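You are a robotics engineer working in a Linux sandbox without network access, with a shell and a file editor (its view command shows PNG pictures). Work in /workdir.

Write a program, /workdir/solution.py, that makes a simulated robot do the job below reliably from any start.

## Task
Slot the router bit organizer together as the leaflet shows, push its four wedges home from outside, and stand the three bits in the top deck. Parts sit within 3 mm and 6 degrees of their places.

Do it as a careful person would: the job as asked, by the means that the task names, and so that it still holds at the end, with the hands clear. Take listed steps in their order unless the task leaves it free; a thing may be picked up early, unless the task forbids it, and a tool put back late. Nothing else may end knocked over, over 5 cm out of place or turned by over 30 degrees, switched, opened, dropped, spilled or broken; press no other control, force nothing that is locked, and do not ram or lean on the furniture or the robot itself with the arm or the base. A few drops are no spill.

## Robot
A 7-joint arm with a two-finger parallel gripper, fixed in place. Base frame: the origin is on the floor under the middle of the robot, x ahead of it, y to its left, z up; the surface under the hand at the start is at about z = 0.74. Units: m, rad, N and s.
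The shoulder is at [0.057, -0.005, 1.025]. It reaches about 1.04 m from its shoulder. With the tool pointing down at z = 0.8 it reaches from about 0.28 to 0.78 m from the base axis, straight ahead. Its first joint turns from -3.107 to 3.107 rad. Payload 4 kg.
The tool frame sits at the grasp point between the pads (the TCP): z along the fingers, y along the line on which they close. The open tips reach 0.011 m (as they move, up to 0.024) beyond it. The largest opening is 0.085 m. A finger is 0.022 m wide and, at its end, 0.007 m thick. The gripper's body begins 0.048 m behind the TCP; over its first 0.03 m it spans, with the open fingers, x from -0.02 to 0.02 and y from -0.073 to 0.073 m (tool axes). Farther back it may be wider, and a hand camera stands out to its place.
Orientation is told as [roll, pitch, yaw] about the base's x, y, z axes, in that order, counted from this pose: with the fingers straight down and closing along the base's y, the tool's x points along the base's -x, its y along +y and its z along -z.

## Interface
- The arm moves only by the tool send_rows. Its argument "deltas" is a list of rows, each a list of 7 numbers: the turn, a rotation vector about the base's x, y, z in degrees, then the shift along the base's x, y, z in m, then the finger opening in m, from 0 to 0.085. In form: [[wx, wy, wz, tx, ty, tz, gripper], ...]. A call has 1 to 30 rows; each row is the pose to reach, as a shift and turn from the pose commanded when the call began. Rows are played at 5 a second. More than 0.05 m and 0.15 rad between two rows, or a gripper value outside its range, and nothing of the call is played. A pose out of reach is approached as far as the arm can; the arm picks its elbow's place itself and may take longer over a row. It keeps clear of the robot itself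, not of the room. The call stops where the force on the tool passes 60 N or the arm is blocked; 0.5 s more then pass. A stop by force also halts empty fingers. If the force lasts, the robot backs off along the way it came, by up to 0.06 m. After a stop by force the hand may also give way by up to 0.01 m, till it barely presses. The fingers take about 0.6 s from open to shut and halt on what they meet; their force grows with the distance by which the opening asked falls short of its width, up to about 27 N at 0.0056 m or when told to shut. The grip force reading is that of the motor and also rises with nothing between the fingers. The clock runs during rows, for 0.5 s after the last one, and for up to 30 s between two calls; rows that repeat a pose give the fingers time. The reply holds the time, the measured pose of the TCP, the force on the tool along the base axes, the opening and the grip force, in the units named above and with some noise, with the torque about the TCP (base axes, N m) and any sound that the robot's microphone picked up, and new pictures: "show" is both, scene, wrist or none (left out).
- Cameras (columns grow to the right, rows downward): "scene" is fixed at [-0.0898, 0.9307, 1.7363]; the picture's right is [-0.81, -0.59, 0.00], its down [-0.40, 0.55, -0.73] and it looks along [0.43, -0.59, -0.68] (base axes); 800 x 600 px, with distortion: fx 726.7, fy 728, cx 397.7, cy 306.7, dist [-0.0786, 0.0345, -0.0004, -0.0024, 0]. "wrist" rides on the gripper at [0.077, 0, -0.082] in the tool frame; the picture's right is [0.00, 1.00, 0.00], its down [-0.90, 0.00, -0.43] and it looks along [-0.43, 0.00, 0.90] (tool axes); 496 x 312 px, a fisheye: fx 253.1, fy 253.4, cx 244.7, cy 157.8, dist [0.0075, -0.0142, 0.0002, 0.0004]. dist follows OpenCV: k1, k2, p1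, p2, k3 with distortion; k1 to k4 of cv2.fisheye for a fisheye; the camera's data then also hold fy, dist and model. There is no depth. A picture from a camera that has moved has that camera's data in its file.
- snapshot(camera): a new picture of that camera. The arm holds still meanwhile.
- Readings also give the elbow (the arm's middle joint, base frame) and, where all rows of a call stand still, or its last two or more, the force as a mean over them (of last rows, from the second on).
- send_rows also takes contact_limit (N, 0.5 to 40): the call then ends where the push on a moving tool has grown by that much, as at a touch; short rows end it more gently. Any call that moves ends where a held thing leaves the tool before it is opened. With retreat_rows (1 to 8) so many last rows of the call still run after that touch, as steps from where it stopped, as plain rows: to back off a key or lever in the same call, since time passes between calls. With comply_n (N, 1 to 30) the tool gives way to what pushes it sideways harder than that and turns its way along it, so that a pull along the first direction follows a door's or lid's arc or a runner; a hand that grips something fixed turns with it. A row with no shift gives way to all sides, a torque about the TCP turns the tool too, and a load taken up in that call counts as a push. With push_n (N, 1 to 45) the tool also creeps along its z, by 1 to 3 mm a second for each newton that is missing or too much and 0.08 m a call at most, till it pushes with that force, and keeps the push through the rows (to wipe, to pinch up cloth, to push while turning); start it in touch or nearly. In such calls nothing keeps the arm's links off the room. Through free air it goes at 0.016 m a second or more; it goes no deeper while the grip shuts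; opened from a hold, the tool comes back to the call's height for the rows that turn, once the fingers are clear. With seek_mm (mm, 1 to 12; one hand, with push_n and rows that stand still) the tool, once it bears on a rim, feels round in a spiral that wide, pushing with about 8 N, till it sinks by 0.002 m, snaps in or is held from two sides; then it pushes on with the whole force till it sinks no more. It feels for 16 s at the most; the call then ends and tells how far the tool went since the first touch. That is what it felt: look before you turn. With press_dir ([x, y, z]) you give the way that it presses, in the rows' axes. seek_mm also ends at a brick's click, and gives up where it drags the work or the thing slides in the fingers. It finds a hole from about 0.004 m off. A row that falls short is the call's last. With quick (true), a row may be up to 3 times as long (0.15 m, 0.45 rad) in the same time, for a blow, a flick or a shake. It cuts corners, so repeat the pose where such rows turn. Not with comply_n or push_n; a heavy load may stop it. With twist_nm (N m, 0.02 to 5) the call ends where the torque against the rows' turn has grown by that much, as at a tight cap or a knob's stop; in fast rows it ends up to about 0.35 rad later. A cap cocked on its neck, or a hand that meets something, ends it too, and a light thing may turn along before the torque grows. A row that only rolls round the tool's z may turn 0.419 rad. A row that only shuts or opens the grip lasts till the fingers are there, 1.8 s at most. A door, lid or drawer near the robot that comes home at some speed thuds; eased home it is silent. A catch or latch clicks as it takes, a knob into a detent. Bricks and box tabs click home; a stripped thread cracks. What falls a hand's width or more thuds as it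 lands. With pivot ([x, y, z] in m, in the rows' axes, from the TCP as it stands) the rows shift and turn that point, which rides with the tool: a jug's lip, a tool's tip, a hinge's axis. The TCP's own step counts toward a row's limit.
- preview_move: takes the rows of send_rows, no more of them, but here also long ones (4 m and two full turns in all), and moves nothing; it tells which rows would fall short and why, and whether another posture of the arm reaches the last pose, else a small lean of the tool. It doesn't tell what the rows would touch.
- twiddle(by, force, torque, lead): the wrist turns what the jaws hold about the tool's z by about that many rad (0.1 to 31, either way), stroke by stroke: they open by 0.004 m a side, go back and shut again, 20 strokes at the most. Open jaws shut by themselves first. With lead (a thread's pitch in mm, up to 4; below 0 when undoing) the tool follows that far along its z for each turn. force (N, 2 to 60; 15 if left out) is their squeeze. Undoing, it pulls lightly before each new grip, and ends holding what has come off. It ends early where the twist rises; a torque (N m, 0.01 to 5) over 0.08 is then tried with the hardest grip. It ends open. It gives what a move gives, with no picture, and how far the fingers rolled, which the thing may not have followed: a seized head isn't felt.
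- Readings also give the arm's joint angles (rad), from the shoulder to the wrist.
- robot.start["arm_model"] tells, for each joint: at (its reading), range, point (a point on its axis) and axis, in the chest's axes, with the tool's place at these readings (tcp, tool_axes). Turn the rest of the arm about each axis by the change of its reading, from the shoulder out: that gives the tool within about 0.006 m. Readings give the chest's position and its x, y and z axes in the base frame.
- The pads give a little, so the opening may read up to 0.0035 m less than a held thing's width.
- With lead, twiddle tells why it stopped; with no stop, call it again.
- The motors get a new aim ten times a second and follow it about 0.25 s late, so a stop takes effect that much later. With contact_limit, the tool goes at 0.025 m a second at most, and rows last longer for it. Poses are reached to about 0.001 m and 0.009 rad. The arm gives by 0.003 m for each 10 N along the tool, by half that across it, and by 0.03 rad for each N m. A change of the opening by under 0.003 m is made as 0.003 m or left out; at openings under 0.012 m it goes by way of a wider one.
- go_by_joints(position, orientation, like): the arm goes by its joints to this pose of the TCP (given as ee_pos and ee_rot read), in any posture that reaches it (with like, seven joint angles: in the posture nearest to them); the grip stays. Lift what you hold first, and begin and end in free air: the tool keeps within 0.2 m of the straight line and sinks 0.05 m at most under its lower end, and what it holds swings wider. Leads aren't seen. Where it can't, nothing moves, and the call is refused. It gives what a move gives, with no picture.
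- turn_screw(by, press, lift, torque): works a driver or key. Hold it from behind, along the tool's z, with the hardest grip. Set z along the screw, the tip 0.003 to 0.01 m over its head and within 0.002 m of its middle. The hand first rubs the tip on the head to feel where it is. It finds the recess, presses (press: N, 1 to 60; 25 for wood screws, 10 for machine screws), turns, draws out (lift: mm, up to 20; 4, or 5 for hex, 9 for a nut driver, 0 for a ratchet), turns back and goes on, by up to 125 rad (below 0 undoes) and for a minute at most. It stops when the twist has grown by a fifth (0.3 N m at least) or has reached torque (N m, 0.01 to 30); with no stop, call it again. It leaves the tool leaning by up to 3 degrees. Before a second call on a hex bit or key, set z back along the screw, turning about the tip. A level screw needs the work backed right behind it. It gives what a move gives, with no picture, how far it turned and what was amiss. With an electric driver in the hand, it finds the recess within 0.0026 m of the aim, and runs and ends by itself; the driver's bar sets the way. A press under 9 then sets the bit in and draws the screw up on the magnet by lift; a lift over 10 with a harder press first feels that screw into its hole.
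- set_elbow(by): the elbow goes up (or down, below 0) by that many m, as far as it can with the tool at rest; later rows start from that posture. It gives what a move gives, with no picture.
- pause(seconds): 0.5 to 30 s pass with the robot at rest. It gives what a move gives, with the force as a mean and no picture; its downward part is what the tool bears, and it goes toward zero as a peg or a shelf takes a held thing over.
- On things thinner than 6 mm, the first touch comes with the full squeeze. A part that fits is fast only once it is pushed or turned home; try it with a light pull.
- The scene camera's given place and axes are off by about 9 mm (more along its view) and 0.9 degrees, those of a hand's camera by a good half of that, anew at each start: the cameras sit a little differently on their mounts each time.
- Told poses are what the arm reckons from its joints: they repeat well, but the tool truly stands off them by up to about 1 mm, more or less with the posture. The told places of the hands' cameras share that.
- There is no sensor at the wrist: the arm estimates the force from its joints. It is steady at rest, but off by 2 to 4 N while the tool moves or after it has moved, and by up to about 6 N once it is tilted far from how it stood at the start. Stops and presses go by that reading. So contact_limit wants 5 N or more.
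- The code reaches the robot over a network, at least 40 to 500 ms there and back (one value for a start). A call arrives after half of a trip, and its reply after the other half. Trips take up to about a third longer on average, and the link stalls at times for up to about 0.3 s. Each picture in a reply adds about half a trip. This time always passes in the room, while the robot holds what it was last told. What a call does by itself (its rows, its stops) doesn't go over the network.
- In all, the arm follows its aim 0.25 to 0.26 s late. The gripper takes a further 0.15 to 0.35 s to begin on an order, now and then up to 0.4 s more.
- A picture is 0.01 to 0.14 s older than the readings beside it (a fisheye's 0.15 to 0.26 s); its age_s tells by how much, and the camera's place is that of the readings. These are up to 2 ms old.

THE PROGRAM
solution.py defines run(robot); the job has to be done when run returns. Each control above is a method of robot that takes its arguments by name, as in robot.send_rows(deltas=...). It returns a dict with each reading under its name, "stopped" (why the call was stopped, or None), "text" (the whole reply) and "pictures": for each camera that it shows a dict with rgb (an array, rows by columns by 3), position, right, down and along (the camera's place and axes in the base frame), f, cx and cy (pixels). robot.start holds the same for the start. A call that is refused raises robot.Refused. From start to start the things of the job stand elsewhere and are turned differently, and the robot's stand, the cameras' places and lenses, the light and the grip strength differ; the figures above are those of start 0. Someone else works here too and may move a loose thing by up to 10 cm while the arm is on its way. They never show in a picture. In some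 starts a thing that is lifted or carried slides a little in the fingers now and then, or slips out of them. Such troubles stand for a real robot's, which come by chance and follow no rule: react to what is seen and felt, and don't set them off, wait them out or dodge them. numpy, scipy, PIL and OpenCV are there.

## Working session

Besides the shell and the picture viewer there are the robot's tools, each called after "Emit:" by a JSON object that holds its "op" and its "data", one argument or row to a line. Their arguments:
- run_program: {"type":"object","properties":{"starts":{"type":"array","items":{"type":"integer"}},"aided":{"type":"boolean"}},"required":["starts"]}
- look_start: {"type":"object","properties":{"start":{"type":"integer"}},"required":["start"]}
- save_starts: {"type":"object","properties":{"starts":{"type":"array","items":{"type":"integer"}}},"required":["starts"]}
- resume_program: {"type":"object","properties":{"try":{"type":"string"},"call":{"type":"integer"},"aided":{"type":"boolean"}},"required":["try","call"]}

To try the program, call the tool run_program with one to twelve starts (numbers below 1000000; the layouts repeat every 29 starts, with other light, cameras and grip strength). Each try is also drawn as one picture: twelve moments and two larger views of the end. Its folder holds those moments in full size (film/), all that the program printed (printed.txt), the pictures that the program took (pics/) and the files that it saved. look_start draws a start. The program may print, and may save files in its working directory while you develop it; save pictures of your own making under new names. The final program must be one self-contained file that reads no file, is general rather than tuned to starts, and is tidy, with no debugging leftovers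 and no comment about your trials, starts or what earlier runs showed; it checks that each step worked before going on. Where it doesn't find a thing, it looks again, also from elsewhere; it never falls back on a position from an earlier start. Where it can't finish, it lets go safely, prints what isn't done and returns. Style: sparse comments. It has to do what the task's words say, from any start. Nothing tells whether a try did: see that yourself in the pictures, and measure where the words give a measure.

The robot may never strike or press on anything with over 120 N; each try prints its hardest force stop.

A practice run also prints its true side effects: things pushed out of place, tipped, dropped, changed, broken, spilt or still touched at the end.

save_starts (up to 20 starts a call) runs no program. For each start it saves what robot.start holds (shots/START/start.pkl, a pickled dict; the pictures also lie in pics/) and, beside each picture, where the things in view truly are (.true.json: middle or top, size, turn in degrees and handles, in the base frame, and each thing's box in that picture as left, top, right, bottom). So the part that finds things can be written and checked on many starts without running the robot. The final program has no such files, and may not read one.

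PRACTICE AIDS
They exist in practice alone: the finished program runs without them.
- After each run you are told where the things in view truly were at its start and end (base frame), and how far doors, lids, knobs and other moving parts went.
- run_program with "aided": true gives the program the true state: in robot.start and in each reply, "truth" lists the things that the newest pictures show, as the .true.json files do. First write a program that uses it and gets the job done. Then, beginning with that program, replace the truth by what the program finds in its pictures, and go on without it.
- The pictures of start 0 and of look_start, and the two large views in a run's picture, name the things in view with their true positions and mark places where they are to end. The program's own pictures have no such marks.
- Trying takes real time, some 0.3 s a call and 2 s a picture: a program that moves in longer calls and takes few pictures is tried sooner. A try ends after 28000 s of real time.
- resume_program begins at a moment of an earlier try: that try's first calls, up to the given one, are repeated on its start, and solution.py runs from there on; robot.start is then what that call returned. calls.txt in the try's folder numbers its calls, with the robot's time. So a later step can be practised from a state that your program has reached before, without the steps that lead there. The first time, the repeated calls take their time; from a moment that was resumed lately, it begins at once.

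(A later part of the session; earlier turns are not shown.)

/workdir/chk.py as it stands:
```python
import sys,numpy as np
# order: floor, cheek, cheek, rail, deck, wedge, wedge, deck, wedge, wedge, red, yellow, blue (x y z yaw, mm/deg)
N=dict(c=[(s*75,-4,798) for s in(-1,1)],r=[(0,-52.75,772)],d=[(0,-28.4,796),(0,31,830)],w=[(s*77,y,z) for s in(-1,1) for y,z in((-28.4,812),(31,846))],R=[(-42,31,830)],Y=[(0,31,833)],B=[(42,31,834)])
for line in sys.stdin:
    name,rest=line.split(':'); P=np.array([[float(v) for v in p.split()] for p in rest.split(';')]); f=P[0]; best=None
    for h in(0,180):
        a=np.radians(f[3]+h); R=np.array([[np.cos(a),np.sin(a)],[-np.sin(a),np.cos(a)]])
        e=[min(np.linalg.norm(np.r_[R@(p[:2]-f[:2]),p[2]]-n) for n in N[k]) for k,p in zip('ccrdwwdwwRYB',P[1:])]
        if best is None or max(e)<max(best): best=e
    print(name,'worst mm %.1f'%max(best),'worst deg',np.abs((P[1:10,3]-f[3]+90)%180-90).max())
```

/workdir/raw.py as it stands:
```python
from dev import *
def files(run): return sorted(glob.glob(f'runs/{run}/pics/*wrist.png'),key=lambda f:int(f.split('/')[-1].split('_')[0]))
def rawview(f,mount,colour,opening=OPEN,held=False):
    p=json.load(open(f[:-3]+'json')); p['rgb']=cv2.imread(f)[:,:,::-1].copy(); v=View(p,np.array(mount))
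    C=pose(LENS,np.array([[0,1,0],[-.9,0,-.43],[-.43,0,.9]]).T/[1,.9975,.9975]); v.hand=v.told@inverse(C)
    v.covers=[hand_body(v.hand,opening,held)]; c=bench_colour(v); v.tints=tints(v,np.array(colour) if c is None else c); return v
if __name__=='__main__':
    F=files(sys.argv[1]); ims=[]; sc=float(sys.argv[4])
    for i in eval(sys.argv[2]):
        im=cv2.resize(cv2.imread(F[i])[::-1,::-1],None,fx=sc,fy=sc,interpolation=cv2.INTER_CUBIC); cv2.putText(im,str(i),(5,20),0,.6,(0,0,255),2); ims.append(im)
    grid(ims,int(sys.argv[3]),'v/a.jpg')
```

Emit:
{"op": "run_program", "data": {
  "starts": [208,209,210,211,212,213,214,215,216,217,218,219],
  "aided": false
}}

```text
start 208: the program ran to its end; ended at 965 s after 529 calls; force stops 0; side effects: none; picture: runs/051_start208/film.png
truly, at the start (base frame, m): organizer floor middle [0.501, 0.042, 0.748], turned -101.0 degrees; stepped cheek middle [0.441, 0.345, 0.798], turned -90.0 degrees; stepped cheek middle [0.441, 0.405, 0.798], turned -90.0 degrees; notched rail middle [0.51, 0.491, 0.758], turned -177.0 degrees; drilled deck middle [0.312, -0.108, 0.746], turned -82.0 degrees; locking wedge middle [0.517, -0.326, 0.75], turned -104.0 degrees; locking wedge middle [0.521, -0.138, 0.75], turned 69.0 degrees; drilled deck middle [0.39, -0.2, 0.746], turned -91.0 degrees; locking wedge middle [0.589, -0.362, 0.75], turned 0.0 degrees; locking wedge middle [0.29, -0.272, 0.75], turned 130.0 degrees; red router bit middle [0.646, -0.33, 0.762], turned -133.0 degrees; yellow router bit middle [0.47, -0.151, 0.765], turned 72.0 degrees; blue router bit middle [0.458, -0.275, 0.766], turned 142.0 degrees
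truly, at the end (base frame, m): organizer floor middle [0.5, 0.042, 0.748], turned -101.0 degrees; stepped cheek middle [0.511, 0.116, 0.798], turned -101.0 degrees; stepped cheek middle [0.482, -0.031, 0.798], turned -101.0 degrees; notched rail middle [0.449, 0.052, 0.772], turned 79.0 degrees; drilled deck middle [0.531, 0.036, 0.83], turned -101.0 degrees; locking wedge middle [0.458, -0.029, 0.812], turned -101.0 degrees; locking wedge middle [0.545, 0.112, 0.846], turned 79.0 degrees; drilled deck middle [0.472, 0.047, 0.796], turned -101.0 degrees; locking wedge middle [0.487, 0.123, 0.812], turned 79.0 degrees; locking wedge middle [0.516, -0.04, 0.846], turned -101.0 degrees; red router bit middle [0.538, 0.077, 0.83], turned -60.0 degrees; yellow router bit middle [0.531, 0.036, 0.833], turned 91.0 degrees; blue router bit middle [0.522, -0.006, 0.834], turned 176.0 degrees; leaflet middle [0.751, 0.033, 0.873], turned -95.0 degrees
The organizer is built and the bits stand in it.

start 209: the program ran to its end; ended at 694 s after 347 calls; force stops 0; side effects: none; picture: runs/051_start209/film.png
truly, at the start (base frame, m): organizer floor middle [0.289, 0.418, 0.748], turned 173.0 degrees; stepped cheek middle [0.174, 0.521, 0.798], turned -45.0 degrees; stepped cheek middle [0.132, 0.563, 0.798], turned -45.0 degrees; notched rail middle [0.061, 0.681, 0.758], turned -103.0 degrees; drilled deck middle [0.382, 0.096, 0.746], turned -50.0 degrees; locking wedge middle [0.399, 0.23, 0.752], turned 6.0 degrees; locking wedge middle [0.425, 0.287, 0.752], turned -13.0 degrees; drilled deck middle [0.682, 0.015, 0.746], turned -25.0 degrees; locking wedge middle [0.727, 0.286, 0.75], turned 131.0 degrees; locking wedge middle [0.467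, 0.18, 0.75], turned 86.0 degrees; red router bit middle [0.762, 0.345, 0.762], turned 144.0 degrees; yellow router bit middle [0.556, 0.253, 0.765], turned 73.0 degrees; blue router bit middle [0.578, 0.339, 0.766], turned -130.0 degrees
truly, at the end (base frame, m): organizer floor middle [0.289, 0.418, 0.748], turned 173.0 degrees; stepped cheek middle [0.214, 0.425, 0.798], turned -7.0 degrees; stepped cheek middle [0.363, 0.406, 0.798], turned -7.0 degrees; notched rail middle [0.282, 0.367, 0.772], turned -7.0 degrees; drilled deck middle [0.293, 0.45, 0.83], turned -7.0 degrees; locking wedge middle [0.369, 0.44, 0.846], turned -7.0 degrees; locking wedge middle [0.362, 0.382, 0.812], turned -7.0 degrees; drilled deck middle [0.285, 0.391, 0.796], turned -7.0 degrees; locking wedge middle [0.216, 0.46, 0.846], turned 173.0 degrees; locking wedge middle [0.208, 0.402, 0.812], turned 172.0 degrees; red router bit middle [0.252, 0.456, 0.83], turned 137.0 degrees; yellow router bit middle [0.293, 0.45, 0.833], turned 110.0 degrees; blue router bit middle [0.334, 0.445, 0.834], turned -107.0 degrees; leaflet middle [0.459, 0.625, 0.873], turned -40.0 degrees
The organizer is built and the bits stand in it.

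start 210: the program ran to its end; ended at 681 s after 368 calls; force stops 0; side effects: none; picture: runs/051_start210/film.png
truly, at the start (base frame, m): organizer floor middle [0.271, 0.497, 0.748], turned -135.0 degrees; stepped cheek middle [0.174, 0.591, 0.798], turned -45.0 degrees; stepped cheek middle [0.132, 0.634, 0.798], turned -45.0 degrees; notched rail middle [0.05, 0.687, 0.758], turned -96.0 degrees; drilled deck middle [0.521, 0.094, 0.746], turned 144.0 degrees; locking wedge middle [0.445, 0.42, 0.752], turned -45.0 degrees; locking wedge middle [0.78, 0.26, 0.75], turned -75.0 degrees; drilled deck middle [0.612, 0.183, 0.746], turned -65.0 degrees; locking wedge middle [0.412, 0.245, 0.751], turned 38.0 degrees; locking wedge middle [0.55, 0.465, 0.75], turned -26.0 degrees; red router bit middle [0.391, 0.374, 0.764], turned 30.0 degrees; yellow router bit middle [0.422, 0.34, 0.767], turned -134.0 degrees; blue router bit middle [0.304, 0.352, 0.768], turned 153.0 degrees
truly, at the end (base frame, m): organizer floor middle [0.274, 0.497, 0.748], turned -135.0 degrees; stepped cheek middle [0.222, 0.442, 0.798], turned 44.0 degrees; stepped cheek middle [0.329, 0.548, 0.798], turned 44.0 degrees; notched rail middle [0.31, 0.46, 0.772], turned -135.0 degrees; drilled deck middle [0.293, 0.478, 0.796], turned -135.0 degrees; locking wedge middle [0.238, 0.423, 0.812], turned -135.0 degrees; locking wedge middle [0.307, 0.574, 0.846], turned 44.0 degrees; drilled deck middle [0.252, 0.52, 0.83], turned 45.0 degrees; locking wedge middle [0.349, 0.533, 0.812], turned 45.0 degrees; locking wedge middle [0.196, 0.465, 0.846], turned -134.0 degrees; red router bit middle [0.222, 0.491, 0.83], turned 45.0 degrees; yellow router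 bit middle [0.252, 0.521, 0.833], turned -105.0 degrees; blue router bit middle [0.282, 0.549, 0.834], turned 167.0 degrees
The organizer is built and the bits stand in it.

start 211: the program ran to its end; ended at 1048 s after 580 calls; force stops 0; side effects: none; picture: runs/051_start211/film.png
truly, at the start (base frame, m): organizer floor middle [0.31, 0.457, 0.748], turned 46.0 degrees; stepped cheek middle [0.139, 0.627, 0.798], turned -45.0 degrees; stepped cheek middle [0.097, 0.669, 0.798], turned -45.0 degrees; notched rail middle [0.157, 0.53, 0.759], turned -145.0 degrees; drilled deck middle [0.339, 0.184, 0.746], turned 136.0 degrees; locking wedge middle [0.421, 0.391, 0.752], turned -145.0 degrees; locking wedge middle [0.456, 0.353, 0.751], turned -33.0 degrees; drilled deck middle [0.538, 0.156, 0.746], turned 54.0 degrees; locking wedge middle [0.417, 0.321, 0.751], turned -81.0 degrees; locking wedge middle [0.651, 0.163, 0.75], turned 66.0 degrees; red router bit middle [0.787, 0.256, 0.762], turned -84.0 degrees; yellow router bit middle [0.494, 0.278, 0.765], turned 70.0 degrees; blue router bit middle [0.537, 0.318, 0.766], turned -33.0 degrees
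truly, at the end (base frame, m): organizer floor middle [0.311, 0.449, 0.748], turned 49.0 degrees; stepped cheek middle [0.265, 0.39, 0.798], turned 49.0 degrees; stepped cheek middle [0.363, 0.504, 0.799], turned 49.0 degrees; notched rail middle [0.351, 0.415, 0.772], turned -131.0 degrees; drilled deck middle [0.288, 0.47, 0.83], turned -131.0 degrees; locking wedge middle [0.281, 0.372, 0.812], turned -131.0 degrees; locking wedge middle [0.383, 0.49, 0.812], turned 49.0 degrees; drilled deck middle [0.332, 0.431, 0.796], turned 49.0 degrees; locking wedge middle [0.338, 0.528, 0.846], turned 49.0 degrees; locking wedge middle [0.237, 0.412, 0.846], turned -131.0 degrees; red router bit middle [0.26, 0.439, 0.83], turned 21.0 degrees; yellow router bit middle [0.288, 0.47, 0.833], turned 104.0 degrees; blue router bit middle [0.315, 0.501, 0.834], turned -11.0 degrees; leaflet middle [0.52, 0.665, 0.873], turned -62.0 degrees
The organizer is built and the bits stand in it.

start 212: the program ran to its end; ended at 653 s after 357 calls; force stops 0; side effects: none; picture: runs/051_start212/film.png
truly, at the start (base frame, m): organizer floor middle [0.503, 0.236, 0.748], turned -85.0 degrees; stepped cheek middle [0.541, 0.395, 0.798], turned -90.0 degrees; stepped cheek middle [0.541, 0.455, 0.798], turned -90.0 degrees; notched rail middle [0.536, 0.601, 0.758], turned -92.0 degrees; drilled deck middle [0.385, -0.266, 0.746], turned -78.0 degrees; locking wedge middle [0.752, -0.098, 0.75], turned 135.0 degrees; locking wedge middle [0.566, 0.039, 0.752], turned -175.0 degrees; drilled deck middle [0.555, -0.174, 0.746], turned 115.0 degrees; locking wedge middle [0.755, -0.168, 0.75], turned 169.0 degrees; locking wedge middle [0.399,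 0.075, 0.75], turned 104.0 degrees; red router bit middle [0.578, 0.079, 0.764], turned 82.0 degrees; yellow router bit middle [0.676, 0.157, 0.765], turned 77.0 degrees; blue router bit middle [0.649, 0.087, 0.766], turned -70.0 degrees
truly, at the end (base frame, m): organizer floor middle [0.503, 0.237, 0.748], turned -85.0 degrees; stepped cheek middle [0.494, 0.311, 0.798], turned -85.0 degrees; stepped cheek middle [0.506, 0.161, 0.798], turned -85.0 degrees; notched rail middle [0.451, 0.232, 0.772], turned -85.0 degrees; drilled deck middle [0.535, 0.239, 0.83], turned -85.0 degrees; locking wedge middle [0.469, 0.311, 0.812], turned 95.0 degrees; locking wedge middle [0.482, 0.157, 0.812], turned -85.0 degrees; drilled deck middle [0.476, 0.234, 0.796], turned 95.0 degrees; locking wedge middle [0.541, 0.162, 0.846], turned -85.0 degrees; locking wedge middle [0.528, 0.316, 0.846], turned 95.0 degrees; red router bit middle [0.532, 0.28, 0.83], turned 102.0 degrees; yellow router bit middle [0.535, 0.238, 0.833], turned 82.0 degrees; blue router bit middle [0.538, 0.197, 0.834], turned -65.0 degrees
The organizer is built and the bits stand in it.

start 213: the program ran to its end; ended at 728 s after 387 calls; force stops 0; side effects: none; picture: runs/051_start213/film.png
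truly, at the start (base frame, m): organizer floor middle [0.337, 0.5, 0.748], turned 35.0 degrees; stepped cheek middle [0.174, 0.662, 0.798], turned -45.0 degrees; stepped cheek middle [0.132, 0.705, 0.798], turned -45.0 degrees; notched rail middle [0.147, 0.81, 0.758], turned -136.0 degrees; drilled deck middle [0.469, 0.159, 0.746], turned -37.0 degrees; locking wedge middle [0.483, 0.407, 0.752], turned 10.0 degrees; locking wedge middle [0.742, 0.216, 0.75], turned -171.0 degrees; drilled deck middle [0.5, 0.257, 0.746], turned -46.0 degrees; locking wedge middle [0.27, 0.326, 0.75], turned 23.0 degrees; locking wedge middle [0.599, 0.295, 0.75], turned 137.0 degrees; red router bit middle [0.651, 0.22, 0.762], turned 163.0 degrees; yellow router bit middle [0.656, 0.288, 0.765], turned -52.0 degrees; blue router bit middle [0.555, 0.512, 0.766], turned -160.0 degrees
truly, at the end (base frame, m): organizer floor middle [0.337, 0.5, 0.748], turned 35.0 degrees; stepped cheek middle [0.278, 0.454, 0.798], turned 35.0 degrees; stepped cheek middle [0.401, 0.54, 0.798], turned 35.0 degrees; notched rail middle [0.367, 0.457, 0.772], turned -145.0 degrees; drilled deck middle [0.353, 0.477, 0.796], turned 35.0 degrees; locking wedge middle [0.29, 0.432, 0.812], turned -145.0 degrees; locking wedge middle [0.383, 0.57, 0.846], turned 35.0 degrees; drilled deck middle [0.319, 0.526, 0.83], turned 35.0 degrees; locking wedge middle [0.417, 0.522, 0.812], turned 35.0 degrees; locking wedge middle [0.256, 0.481, 0.846], turned -145.0 degrees; red router bit middle [0.285, 0.502, 0.83], turned -147.0 degrees; yellow router bit middle [0.32, 0.526, 0.833], turned -16.0 degrees; blue router bit middle [0.354, 0.55, 0.834], turned -140.0 degrees
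The organizer is built and the bits stand in it.

start 214: the program ran to its end; ended at 1014 s after 544 calls; force stops 0; side effects: none; picture: runs/051_start214/film.png
truly, at the start (base frame, m): organizer floor middle [0.499, 0.072, 0.748], turned 113.0 degrees; stepped cheek middle [0.491, 0.345, 0.798], turned -90.0 degrees; stepped cheek middle [0.491, 0.405, 0.798], turned -90.0 degrees; notched rail middle [0.456, 0.5, 0.758], turned 168.0 degrees; drilled deck middle [0.348, -0.32, 0.746], turned 100.0 degrees; locking wedge middle [0.568, -0.112, 0.75], turned -131.0 degrees; locking wedge middle [0.567, -0.401, 0.75], turned 1.0 degrees; drilled deck middle [0.441, -0.187, 0.746], turned -98.0 degrees; locking wedge middle [0.335, 0.088, 0.75], turned -84.0 degrees; locking wedge middle [0.797, -0.178, 0.75], turned -14.0 degrees; red router bit middle [0.513, -0.361, 0.762], turned 10.0 degrees; yellow router bit middle [0.512, -0.228, 0.765], turned 116.0 degrees; blue router bit middle [0.522, -0.119, 0.766], turned -128.0 degrees; leaflet middle [0.8, 0.128, 0.873], turned -92.0 degrees
truly, at the end (base frame, m): organizer floor middle [0.498, 0.074, 0.748], turned 112.0 degrees; stepped cheek middle [0.467, 0.142, 0.798], turned -68.0 degrees; stepped cheek middle [0.524, 0.003, 0.799], turned -68.0 degrees; notched rail middle [0.45, 0.055, 0.772], turned 112.0 degrees; drilled deck middle [0.528, 0.086, 0.83], turned 112.0 degrees; locking wedge middle [0.499, 0.157, 0.846], turned 112.0 degrees; locking wedge middle [0.443, 0.136, 0.812], turned 112.0 degrees; drilled deck middle [0.473, 0.064, 0.796], turned -68.0 degrees; locking wedge middle [0.501, -0.008, 0.812], turned -68.0 degrees; locking wedge middle [0.557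, 0.014, 0.846], turned -68.0 degrees; red router bit middle [0.513, 0.124, 0.83], turned 8.0 degrees; yellow router bit middle [0.528, 0.086, 0.833], turned 152.0 degrees; blue router bit middle [0.544, 0.047, 0.834], turned -106.0 degrees; leaflet middle [0.8, 0.128, 0.873], turned -92.0 degrees
The organizer is built and the bits stand in it.

start 215: the program ran to its end; ended at 645 s after 344 calls; force stops 0; side effects: none; picture: runs/051_start215/film.png
truly, at the start (base frame, m): organizer floor middle [0.535, 0.133, 0.748], turned -8.0 degrees; stepped cheek middle [0.491, 0.295, 0.798], turned -90.0 degrees; stepped cheek middle [0.491, 0.355, 0.798], turned -90.0 degrees; notched rail middle [0.417, 0.521, 0.758], turned 168.0 degrees; drilled deck middle [0.539, -0.424, 0.746], turned 104.0 degrees; locking wedge middle [0.339, -0.157, 0.75], turned -66.0 degrees; locking wedge middle [0.474, -0.043, 0.752], turned -171.0 degrees; drilled deck middle [0.411, -0.323, 0.746], turned -95.0 degrees; locking wedge middle [0.47, -0.137, 0.75], turned 78.0 degrees; locking wedge middle [0.506, -0.252, 0.75], turned -33.0 degrees; red router bit middle [0.515, -0.145, 0.762], turned -109.0 degrees; yellow router bit middle [0.571, -0.211, 0.765], turned -148.0 degrees; blue router bit middle [0.64, -0.114, 0.766], turned 161.0 degrees; leaflet middle [0.817, 0.098, 0.873], turned -87.0 degrees
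truly, at the end (base frame, m): organizer floor middle [0.536, 0.132, 0.748], turned -9.0 degrees; stepped cheek middle [0.461, 0.141, 0.798], turned -9.0 degrees; stepped cheek middle [0.609, 0.116, 0.798], turned -9.0 degrees; notched rail middle [0.527, 0.08, 0.772], turned 171.0 degrees; drilled deck middle [0.531, 0.104, 0.796], turned 171.0 degrees; locking wedge middle [0.464, 0.176, 0.846], turned 171.0 degrees; locking wedge middle [0.454, 0.117, 0.812], turned 171.0 degrees; drilled deck middle [0.541, 0.162, 0.83], turned -9.0 degrees; locking wedge middle [0.618, 0.15, 0.846], turned -9.0 degrees; locking wedge middle [0.608, 0.091, 0.812], turned -9.0 degrees; red router bit middle [0.5, 0.169, 0.83], turned -74.0 degrees; yellow router bit middle [0.541, 0.162, 0.833], turned -115.0 degrees; blue router bit middle [0.583, 0.156, 0.834], turned 173.0 degrees; leaflet middle [0.817, 0.098, 0.873], turned -87.0 degrees
The organizer is built and the bits stand in it.

start 216: the program ran to its end; ended at 647 s after 347 calls; force stops 0; side effects: none; picture: runs/051_start216/film.png
truly, at the start (base frame, m): organizer floor middle [0.496, 0.107, 0.748], turned 9.0 degrees; stepped cheek middle [0.441, 0.295, 0.798], turned -90.0 degrees; stepped cheek middle [0.441, 0.355, 0.798], turned -90.0 degrees; notched rail middle [0.544, 0.54, 0.758], turned -162.0 degrees; drilled deck middle [0.31, -0.101, 0.746], turned -77.0 degrees; locking wedge middle [0.477, -0.04, 0.752], turned -76.0 degrees; locking wedge middle [0.664, -0.289, 0.75], turned 111.0 degrees; drilled deck middle [0.365, -0.4, 0.746], turned 28.0 degrees; locking wedge middle [0.67, -0.338, 0.75], turned 177.0 degrees; locking wedge middle [0.549, -0.114,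 0.751], turned 38.0 degrees; red router bit middle [0.322, -0.289, 0.762], turned 111.0 degrees; yellow router bit middle [0.51, -0.24, 0.765], turned -152.0 degrees; blue router bit middle [0.564, -0.064, 0.766], turned 54.0 degrees
truly, at the end (base frame, m): organizer floor middle [0.496, 0.105, 0.748], turned 9.0 degrees; stepped cheek middle [0.423, 0.09, 0.798], turned 8.0 degrees; stepped cheek middle [0.571, 0.112, 0.798], turned 8.0 degrees; notched rail middle [0.504, 0.052, 0.772], turned 8.0 degrees; drilled deck middle [0.492, 0.135, 0.83], turned 9.0 degrees; locking wedge middle [0.577, 0.088, 0.812], turned 8.0 degrees; locking wedge middle [0.424, 0.065, 0.812], turned -171.0 degrees; drilled deck middle [0.5, 0.077, 0.796], turned 9.0 degrees; locking wedge middle [0.415, 0.123, 0.846], turned -172.0 degrees; locking wedge middle [0.568, 0.146, 0.846], turned 8.0 degrees; red router bit middle [0.451, 0.128, 0.83], turned 180.0 degrees; yellow router bit middle [0.492, 0.134, 0.833], turned -115.0 degrees; blue router bit middle [0.533, 0.14, 0.834], turned 77.0 degrees; leaflet middle [0.759, 0.03, 0.873], turned -87.0 degrees
The organizer is built and the bits stand in it.

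start 217: the program ran to its end; ended at 648 s after 327 calls; force stops 0; side effects: none; picture: runs/051_start217/film.png
truly, at the start (base frame, m): organizer floor middle [0.285, 0.464, 0.748], turned 169.0 degrees; stepped cheek middle [0.174, 0.591, 0.798], turned -45.0 degrees; stepped cheek middle [0.132, 0.634, 0.798], turned -45.0 degrees; notched rail middle [-0.01, 0.658, 0.758], turned 39.0 degrees; drilled deck middle [0.5, 0.078, 0.746], turned 137.0 degrees; locking wedge middle [0.75, 0.202, 0.75], turned -71.0 degrees; locking wedge middle [0.441, 0.341, 0.752], turned 139.0 degrees; drilled deck middle [0.561, 0.199, 0.746], turned -35.0 degrees; locking wedge middle [0.478, 0.389, 0.752], turned 163.0 degrees; locking wedge middle [0.667, 0.208, 0.75], turned -152.0 degrees; red router bit middle [0.77, 0.277, 0.762], turned -136.0 degrees; yellow router bit middle [0.394, 0.271, 0.767], turned -91.0 degrees; blue router bit middle [0.384, 0.327, 0.768], turned 111.0 degrees
truly, at the end (base frame, m): organizer floor middle [0.285, 0.463, 0.748], turned 169.0 degrees; stepped cheek middle [0.211, 0.474, 0.798], turned -11.0 degrees; stepped cheek middle [0.358, 0.445, 0.798], turned -11.0 degrees; notched rail middle [0.275, 0.411, 0.772], turned -11.0 degrees; drilled deck middle [0.292, 0.494, 0.83], turned 169.0 degrees; locking wedge middle [0.368, 0.478, 0.846], turned -11.0 degrees; locking wedge middle [0.216, 0.509, 0.846], turned 168.0 degrees; drilled deck middle [0.28, 0.436, 0.796], turned -11.0 degrees; locking wedge middle [0.203, 0.451, 0.812], turned 169.0 degrees; locking wedge middle [0.356, 0.421, 0.812], turned -11.0 degrees; red router bit middle [0.251, 0.502, 0.83], turned -102.0 degrees; yellow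 router bit middle [0.292, 0.494, 0.833], turned -72.0 degrees; blue router bit middle [0.333, 0.485, 0.834], turned 129.0 degrees
The organizer is built and the bits stand in it.

start 218: the program ran to its end; ended at 957 s after 410 calls; force stops 0; side effects: none; picture: runs/051_start218/film.png
truly, at the start (base frame, m): organizer floor middle [0.365, 0.411, 0.748], turned 164.0 degrees; stepped cheek middle [0.21, 0.485, 0.798], turned -45.0 degrees; stepped cheek middle [0.167, 0.528, 0.798], turned -45.0 degrees; notched rail middle [0.064, 0.691, 0.758], turned -136.0 degrees; drilled deck middle [0.483, 0.016, 0.746], turned -51.0 degrees; locking wedge middle [0.79, 0.064, 0.75], turned 179.0 degrees; locking wedge middle [0.571, 0.318, 0.75], turned -5.0 degrees; drilled deck middle [0.622, 0.114, 0.746], turned -62.0 degrees; locking wedge middle [0.249, 0.246, 0.75], turned 76.0 degrees; locking wedge middle [0.313, 0.222, 0.751], turned 20.0 degrees; red router bit middle [0.768, 0.24, 0.762], turned -71.0 degrees; yellow router bit middle [0.483, 0.237, 0.767], turned 180.0 degrees; blue router bit middle [0.546, 0.159, 0.751], turned 127.0 degrees
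truly, at the end (base frame, m): organizer floor middle [0.366, 0.411, 0.748], turned 165.0 degrees; stepped cheek middle [0.292, 0.427, 0.798], turned -15.0 degrees; stepped cheek middle [0.438, 0.389, 0.798], turned -15.0 degrees; notched rail middle [0.353, 0.361, 0.772], turned 165.0 degrees; drilled deck middle [0.374, 0.442, 0.83], turned -15.0 degrees; locking wedge middle [0.284, 0.405, 0.812], turned 165.0 degrees; locking wedge middle [0.434, 0.366, 0.812], turned -15.0 degrees; drilled deck middle [0.359, 0.385, 0.796], turned -15.0 degrees; locking wedge middle [0.299, 0.462, 0.846], turned 165.0 degrees; locking wedge middle [0.449, 0.422, 0.846], turned -15.0 degrees; red router bit middle [0.334, 0.453, 0.83], turned -41.0 degrees; yellow router bit middle [0.374, 0.443, 0.833], turned -165.0 degrees; blue router bit middle [0.416, 0.432, 0.834], turned -141.0 degrees; leaflet middle [0.625, 0.535, 0.873], turned -37.0 degrees
The organizer is built and the bits stand in it.

start 219: the program ran to its end; ended at 730 s after 368 calls; force stops 0; side effects: none; picture: runs/051_start219/film.png
truly, at the start (base frame, m): organizer floor middle [0.421, -0.009, 0.748], turned -113.0 degrees; stepped cheek middle [0.441, 0.195, 0.798], turned -90.0 degrees; stepped cheek middle [0.441, 0.255, 0.798], turned -90.0 degrees; notched rail middle [0.44, 0.339, 0.758], turned -13.0 degrees; drilled deck middle [0.303, -0.353, 0.746], turned 97.0 degrees; locking wedge middle [0.568, -0.052, 0.75], turned 94.0 degrees; locking wedge middle [0.529, -0.228, 0.75], turned 21.0 degrees; drilled deck middle [0.422, -0.388, 0.746], turned -90.0 degrees; locking wedge middle [0.506, -0.341, 0.75], turned 76.0 degrees; locking wedge middle [0.579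, -0.474, 0.75], turned -58.0 degrees; red router bit middle [0.417, -0.183, 0.764], turned -178.0 degrees; yellow router bit middle [0.74, -0.335, 0.765], turned 157.0 degrees; blue router bit middle [0.471, -0.183, 0.768], turned 144.0 degrees
truly, at the end (base frame, m): organizer floor middle [0.419, -0.008, 0.748], turned -114.0 degrees; stepped cheek middle [0.387, -0.076, 0.798], turned -114.0 degrees; stepped cheek middle [0.447, 0.062, 0.798], turned -114.0 degrees; notched rail middle [0.372, 0.013, 0.772], turned 66.0 degrees; drilled deck middle [0.448, -0.021, 0.83], turned 66.0 degrees; locking wedge middle [0.363, -0.069, 0.812], turned -114.0 degrees; locking wedge middle [0.426, 0.074, 0.812], turned 66.0 degrees; drilled deck middle [0.394, 0.003, 0.796], turned -114.0 degrees; locking wedge middle [0.48, 0.05, 0.846], turned 66.0 degrees; locking wedge middle [0.418, -0.092, 0.846], turned -114.0 degrees; red router bit middle [0.466, 0.016, 0.83], turned -156.0 degrees; yellow router bit middle [0.449, -0.021, 0.833], turned 148.0 degrees; blue router bit middle [0.432, -0.06, 0.834], turned 165.0 degrees; leaflet middle [0.759, -0.023, 0.873], turned -76.0 degrees
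The organizer is built and the bits stand in it.
```

```bash
cd /workdir && python chk.py <<E
208: 500 42 748 -101;511 116 798 -101;482 -31 798 -101;449 52 772 79;531 36 830 -101;458 -29 812 -101;545 112 846 79;472 47 796 -101;487 123 812 79;516 -40 846 -101;538 77 830 0;531 36 833 0;522 -6 834 0
209: 289 418 748 173;214 425 798 -7;363 406 798 -7;282 367 772 -7;293 450 830 -7;369 440 846 -7;362 382 812 -7;285 391 796 -7;216 460 846 173;208 402 812 172;252 456 830 0;293 450 833 0;334 445 834 0
210: 274 497 748 -135;222 442 798 44;329 548 798 44;310 460 772 -135;293 478 796 -135;238 423 812 -135;307 574 846 44;252 520 830 45;349 533 812 45;196 465 846 -134;222 491 830 0;252 521 833 0;282 549 834 0
211: 311 449 748 49;265 390 798 49;363 504 799 49;351 415 772 -131;288 470 830 -131;281 372 812 -131;383 490 812 49;332 431 796 49;338 528 846 49;237 412 846 -131;260 439 830 0;288 470 833 0;315 501 834 0
212: 503 237 748 -85;494 311 798 -85;506 161 798 -85;451 232 772 -85;535 239 830 -85;469 311 812 95;482 157 812 -85;476 234 796 95;541 162 846 -85;528 316 846 95;532 280 830 0;535 238 833 0;538 197 834 0
213: 337 500 748 35;278 454 798 35;401 540 798 35;367 457 772 -145;353 477 796 35;290 432 812 -145;383 570 846 35;319 526 830 35;417 522 812 35;256 481 846 -145;285 502 830 0;320 526 833 0;354 550 834 0
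214: 498 74 748 112;467 142 798 -68;524 3 799 -68;450 55 772 112;528 86 830 112;499 157 846 112;443 136 812 112;473 64 796 -68;501 -8 812 -68;557 14 846 -68;513 124 830 0;528 86 833 0;544 47 834 0
215: 536 132 748 -9;461 141 798 -9;609 116 798 -9;527 80 772 171;531 104 796 171;464 176 846 171;454 117 812 171;541 162 830 -9;618 150 846 -9;608 91 812 -9;500 169 830 0;541 162 833 0;583 156 834 0
216: 496 105 748 9;423 90 798 8;571 112 798 8;504 52 772 8;492 135 830 9;577 88 812 8;424 65 812 -171;500 77 796 9;415 123 846 -172;568 146 846 8;451 128 830 0;492 134 833 0;533 140 834 0
217: 285 463 748 169;211 474 798 -11;358 445 798 -11;275 411 772 -11;292 494 830 169;368 478 846 -11;216 509 846 168;280 436 796 -11;203 451 812 169;356 421 812 -11;251 502 830 0;292 494 833 0;333 485 834 0
218: 366 411 748 165;292 427 798 -15;438 389 798 -15;353 361 772 165;374 442 830 -15;284 405 812 165;434 366 812 -15;359 385 796 -15;299 462 846 165;449 422 846 -15;334 453 830 0;374 443 833 0;416 432 834 0
219: 419 -8 748 -114;387 -76 798 -114;447 62 798 -114;372 13 772 66;448 -21 830 66;363 -69 812 -114;426 74 812 66;394 3 796 -114;480 50 846 66;418 -92 846 -114;466 16 830 0;449 -21 833 0;432 -60 834 0
E
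for d in runs/051_*; do echo $d $(ls $d/pics | grep -c wrist.png) ; done; python raw.py 051_start211 "range(10,150,2)" 10 0.33 && cp v/a.jpg v/r211.jpg
```

```text
208 worst mm 1.0 worst deg 0.0
209 worst mm 3.0 worst deg 1.0
210 worst mm 2.1 worst deg 1.0
211 worst mm 1.5 worst deg 0.0
212 worst mm 2.4 worst deg 0.0
213 worst mm 1.3 worst deg 0.0
214 worst mm 2.1 worst deg 0.0
215 worst mm 1.8 worst deg 0.0
216 worst mm 2.2 worst deg 1.0
217 worst mm 1.7 worst deg 1.0
218 worst mm 2.6 worst deg 0.0
219 worst mm 2.5 worst deg 0.0
runs/051_start208 170
runs/051_start209 118
runs/051_start210 122
runs/051_start211 198
runs/051_start212 122
runs/051_start213 127
runs/051_start214 166
runs/051_start215 117
runs/051_start216 117
runs/051_start217 117
runs/051_start218 133
runs/051_start219 122
```

View /workdir/v/r211.jpg

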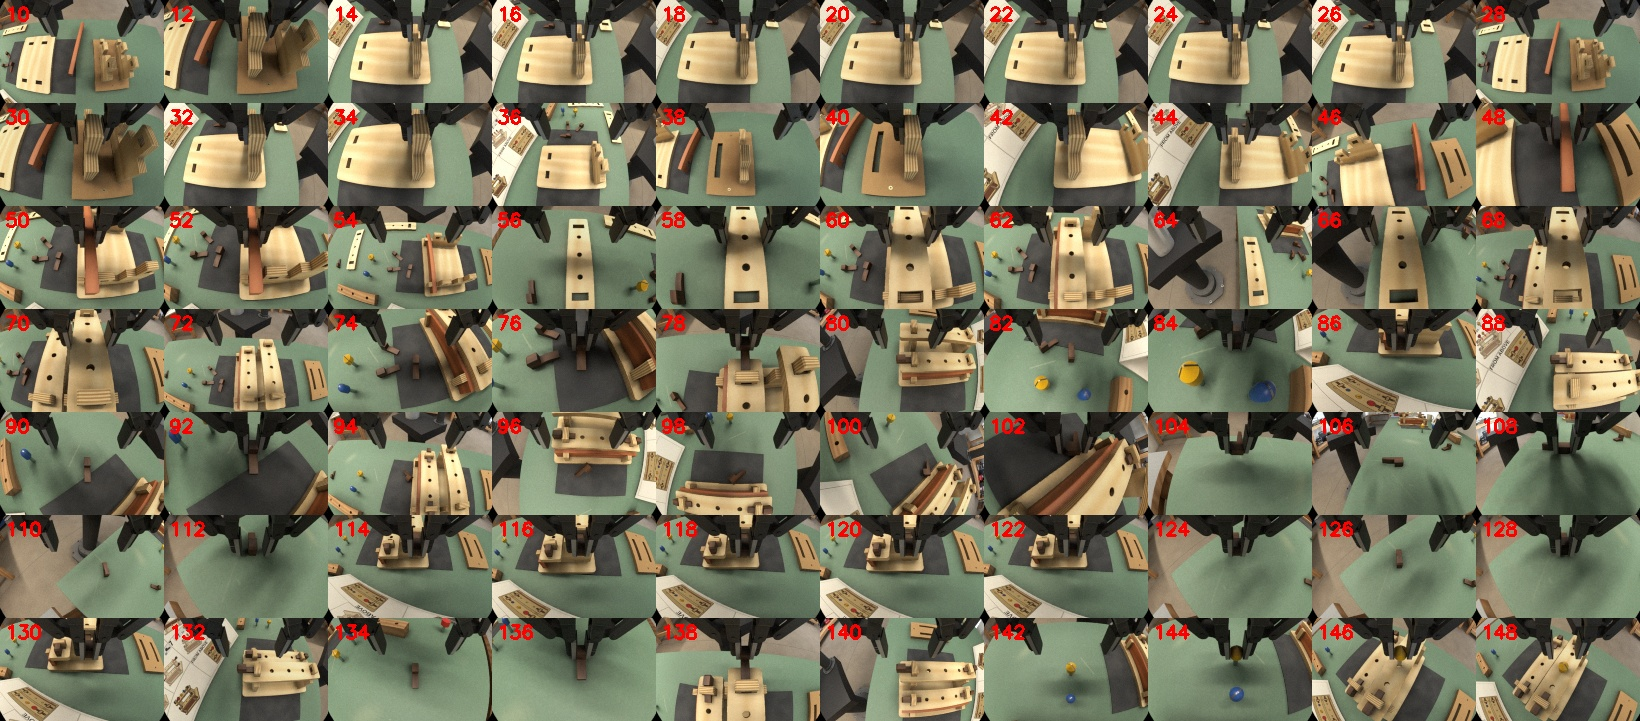

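```bash
cd /workdir && python raw.py 051_start208 "range(10,170,2)" 10 0.33 && cp v/a.jpg v/r208.jpg; python raw.py 051_start214 "range(10,166,2)" 10 0.33 && cp v/a.jpg v/r214.jpg; python raw.py 051_start211 "range(148,198,1)" 10 0.33 && cp v/a.jpg v/r211.jpg
```

```text
(no output)
```

View /workdir/v/r208.jpg

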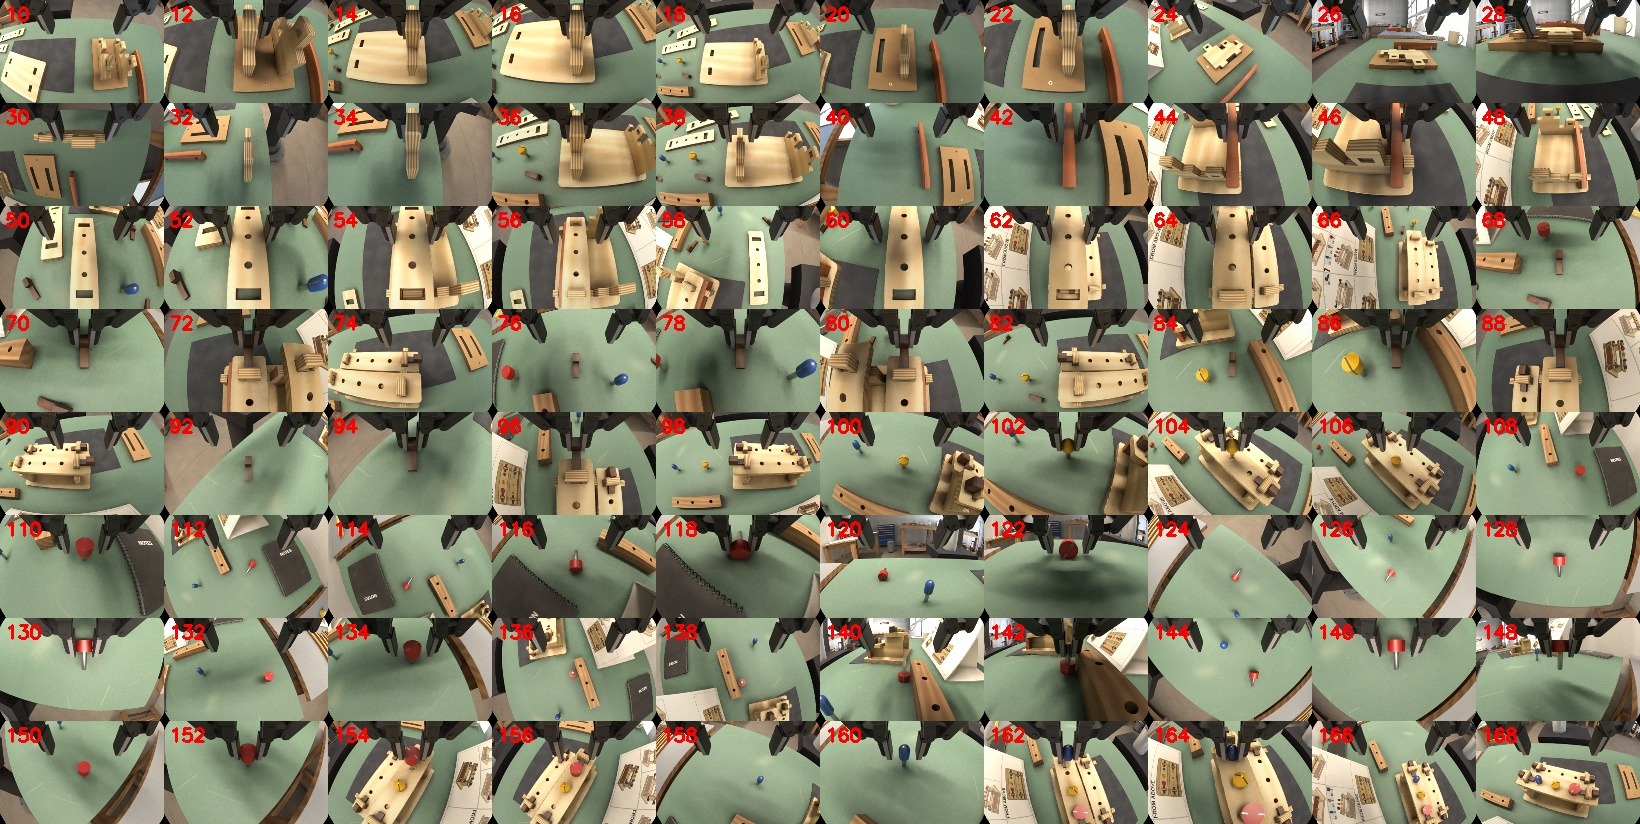

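View /workdir/v/r214.jpg

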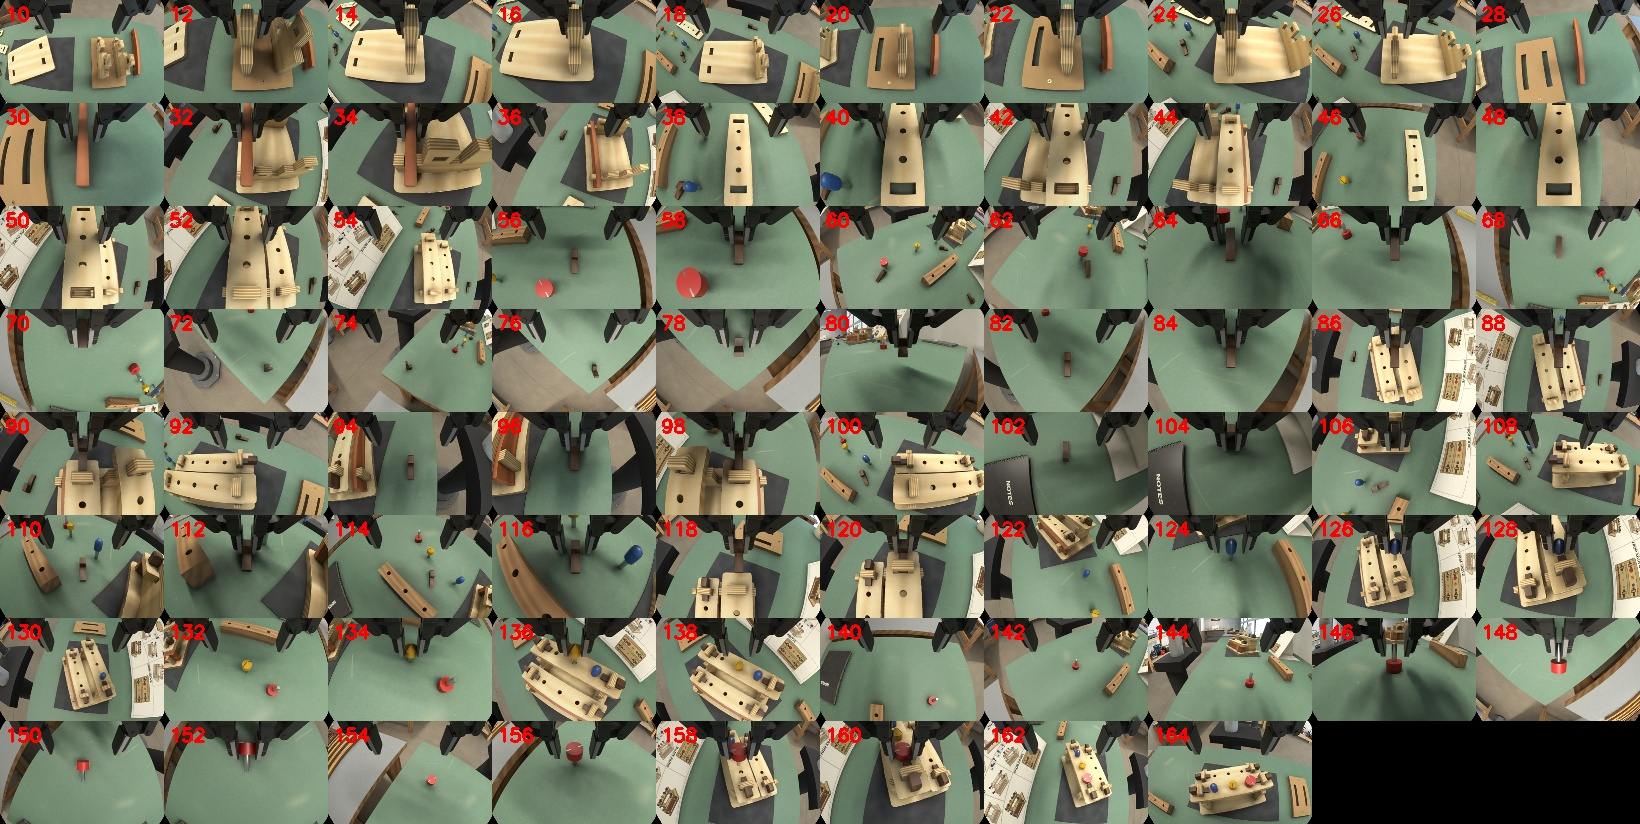

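View /workdir/v/r211.jpg

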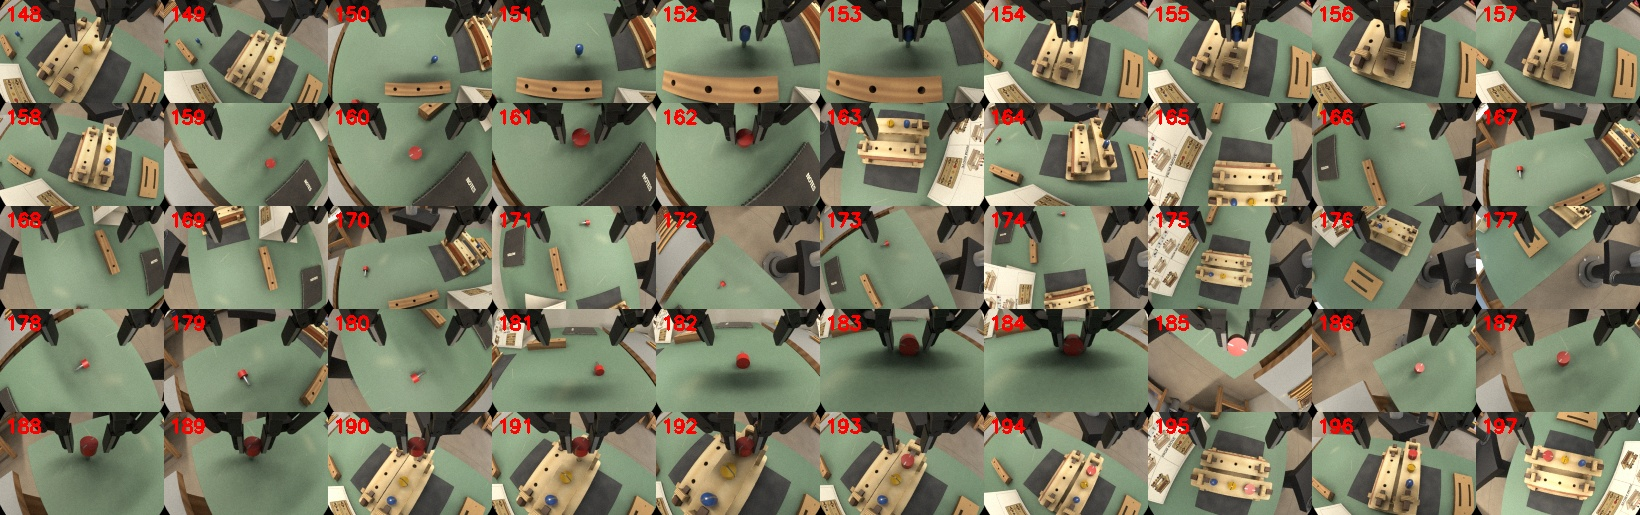

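```bash
cd /workdir && cmp solution.py solution_v25.py && echo same && sed -n 1,22p solution.py && grep -n "#" solution.py | grep -v "^.*# ---" | head -30; grep -n "print(" solution.py; grep -niE "start [0-9]|trial|earlier run|debug|todo|truth|imwrite|np\.load|open\(" solution.py; python - <<'E'
import ast,re,collections
s=open('solution.py').read(); t=ast.parse(s)
words=collections.Counter(re.findall(r'\w+',s))
defs=[n.name for n in ast.walk(t) if isinstance(n,(ast.FunctionDef,ast.ClassDef))]
defs+=[x.id for n in t.body if isinstance(n,ast.Assign) for tg in n.targets for x in ast.walk(tg) if isinstance(x,ast.Name)]
defs+=[(a.asname or a.name) for n in t.body if isinstance(n,(ast.Import,ast.ImportFrom)) for a in n.names]
print('unused:',[d for d in defs if words[d]<2 and not d.startswith('__')])
E
tail -45 solution.py
```

```text
same
import functools
import itertools

import cv2
import numpy as np
from scipy import ndimage
from scipy.spatial import cKDTree
from scipy.spatial.transform import Rotation

MM = 1e-3
DEG = np.pi / 180
EX, EY, EZ = np.eye(3)
CORNERS = np.array(list(itertools.product((0, 1), repeat=3)))


def best_pair(pairs):
    """The (score, thing) pair with the highest score."""
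    return max(pairs, key=lambda pair: pair[0])


# ---------------------------------------------------------------- poses

301:# The ratings from which a find is believed, and from which it is worth a try when there's no better one.
450:            # Neighbouring points of one edge share their errors.
593:# Redness, yellowness and brightness, as log ratios to the green bench top, then pinkness, which outlasts glare.
1158:# Pad centre, closing axis, width, how far the tips may pass the centre (mm), and a cost.
1178:# How a part may be laid down between two grips; a wedge settles on its head's end from a slant.
1181:# A deck on edge can't be turned flat in one grip, so it's let go at a slant from which it tips over.
1293:                # A wedge is best guided with the camera over the organizer.
1460:# What setting a part down and taking it again adds to a plan's cost.
1462:# From a wedge's end to the inner face of its post, once it is home.
1464:# Prior spreads of fits: three shifts, then three turns.
1474:# The moves that flat pads leave to a part between them.
2008:            # Its head only just clears a wedge's tip, so its shank is slid down the far side of the hole.
2279:        print(f'Stopped: {reason}.')
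2283:    print('Not done: ' + ', '.join(missing) if missing else 'The organizer is built and the bits stand in it.')
786:        trials = [body.at(place @ turn(EZ, yaw) @ rest) for score, place, rest in itertools.compress(guesses, here)
788:        found.append(best_of(trials, views, images, known))
801:def best_of(trials, views, images, known):
802:    """The best rated trial; a doubtful one is jogged, as its edges may have caught on the wrong ones."""
803:    ground, best = trials[0].cloud[:, 2].min(), (0, trials[0])
805:        score, body = best_pair((rate(trial, views, images, known), trial) for trial in trials)
813:        trials = [body.at(shift(*(size * step * axis)[:2], drop) @ body.pose)
948:    trials = []
953:        trials.append(settle(frame @ holds[grid[probed].sum(1).argmax()], model, tree, points, directions))
955:    for _, T in sorted(trials, key=lambda pair: -pair[0]):
956:        trial = body.at(T)
957:        if (len(rivals) < 12 and trial.cloud[:, 2].min() > TABLE - 4 * MM
959:            rivals.append(trial)
960:    fits = [Fit([trial], [np.repeat([3 * MM, 3 * DEG], 3)], views, known, reaches=(4, 2.5, 1.5)) for trial in rivals]
1755:        trials = [attempt(last, 0, spreads=AT_REST, reaches=(2.5, 1.5)), attempt(last, 0.08)]
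1756:        if best_pair(trials)[0] < 0.6 and shoved and self.held.kind == 'wedge':
1757:            trials += [attempt(last @ shift(x * MM), racking=angle * DEG)
1759:        if best_pair(trials)[0] < (0.6 if shoved else 0.4):
1760:            trials += [attempt(shift(x * MM, y * MM) @ last) for x, y in itertools.product(range(-18, 19, 9), repeat=2)]
1761:        if best_pair(trials)[0] < 0.4:
1762:            trials += [attempt(shift(x * MM, y * MM) @ last @ turn(EZ, yaw * DEG))
1764:        score, (T, self.racking) = best_pair(trials)
1833:        trials = []
1837:            trials.append((score + bonus, twist(untwist(change @ start) * IN_PLANE)))
1838:        score, change = best_pair(trials)
unused: ['run']
    def audit(self):
        """Look the organizer over; False if a bit is not found in its place again."""
        views = self.views_of(self.floor.middle + 0.06 * EZ, 0.24)
        if not self.track(views):
            views = self.relocate()
        joined = [slot for slot in self.slots if slot.kind not in BITS]
        fit = Fit([slot.body for slot in joined], [PLAY] * len(joined), views, self.bodies, reaches=(2.5, 1.5))
        self.unseen = [slot for slot, clarity, sighted in zip(joined, fit.clarity, fit.sighted)
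                       if clarity @ sighted < 0.33 * sighted.sum()]
        for slot in self.steps[-1]:
            body, slot.body = slot.body, None
            self.loose.append(body)
            self.verify(body, views)
            self.adopt([slot])
        return all(slot.body for slot in self.slots)

    def build(self):
        for step in self.steps:
            for attempt in itertools.count():
                slots = [slot for slot in step if not slot.body]
                if not slots:
                    break
                if attempt > 16 + 6 * len(step):
                    raise Failed(f'the {slots[0].name} would not go in')
                self.fill(slots)

    def withdraw(self):
        here = polar(self.arm.aim, self.arm.joints[6])
        self.travel(unpolar([here[0], 0.48, 1.05, 0, 0, self.side]), OPEN)


def run(robot):
    job = Job(robot)
    try:
        job.survey()
        for attempt in range(3):
            job.build()
            if job.audit():
                break
    except (Failed, Slipped) as reason:
        print(f'Stopped: {reason}.')
    job.held = None
    job.withdraw()
    missing = [slot.name for slot in job.slots if not slot.body or slot in job.unseen]
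    print('Not done: ' + ', '.join(missing) if missing else 'The organizer is built and the bits stand in it.')
```

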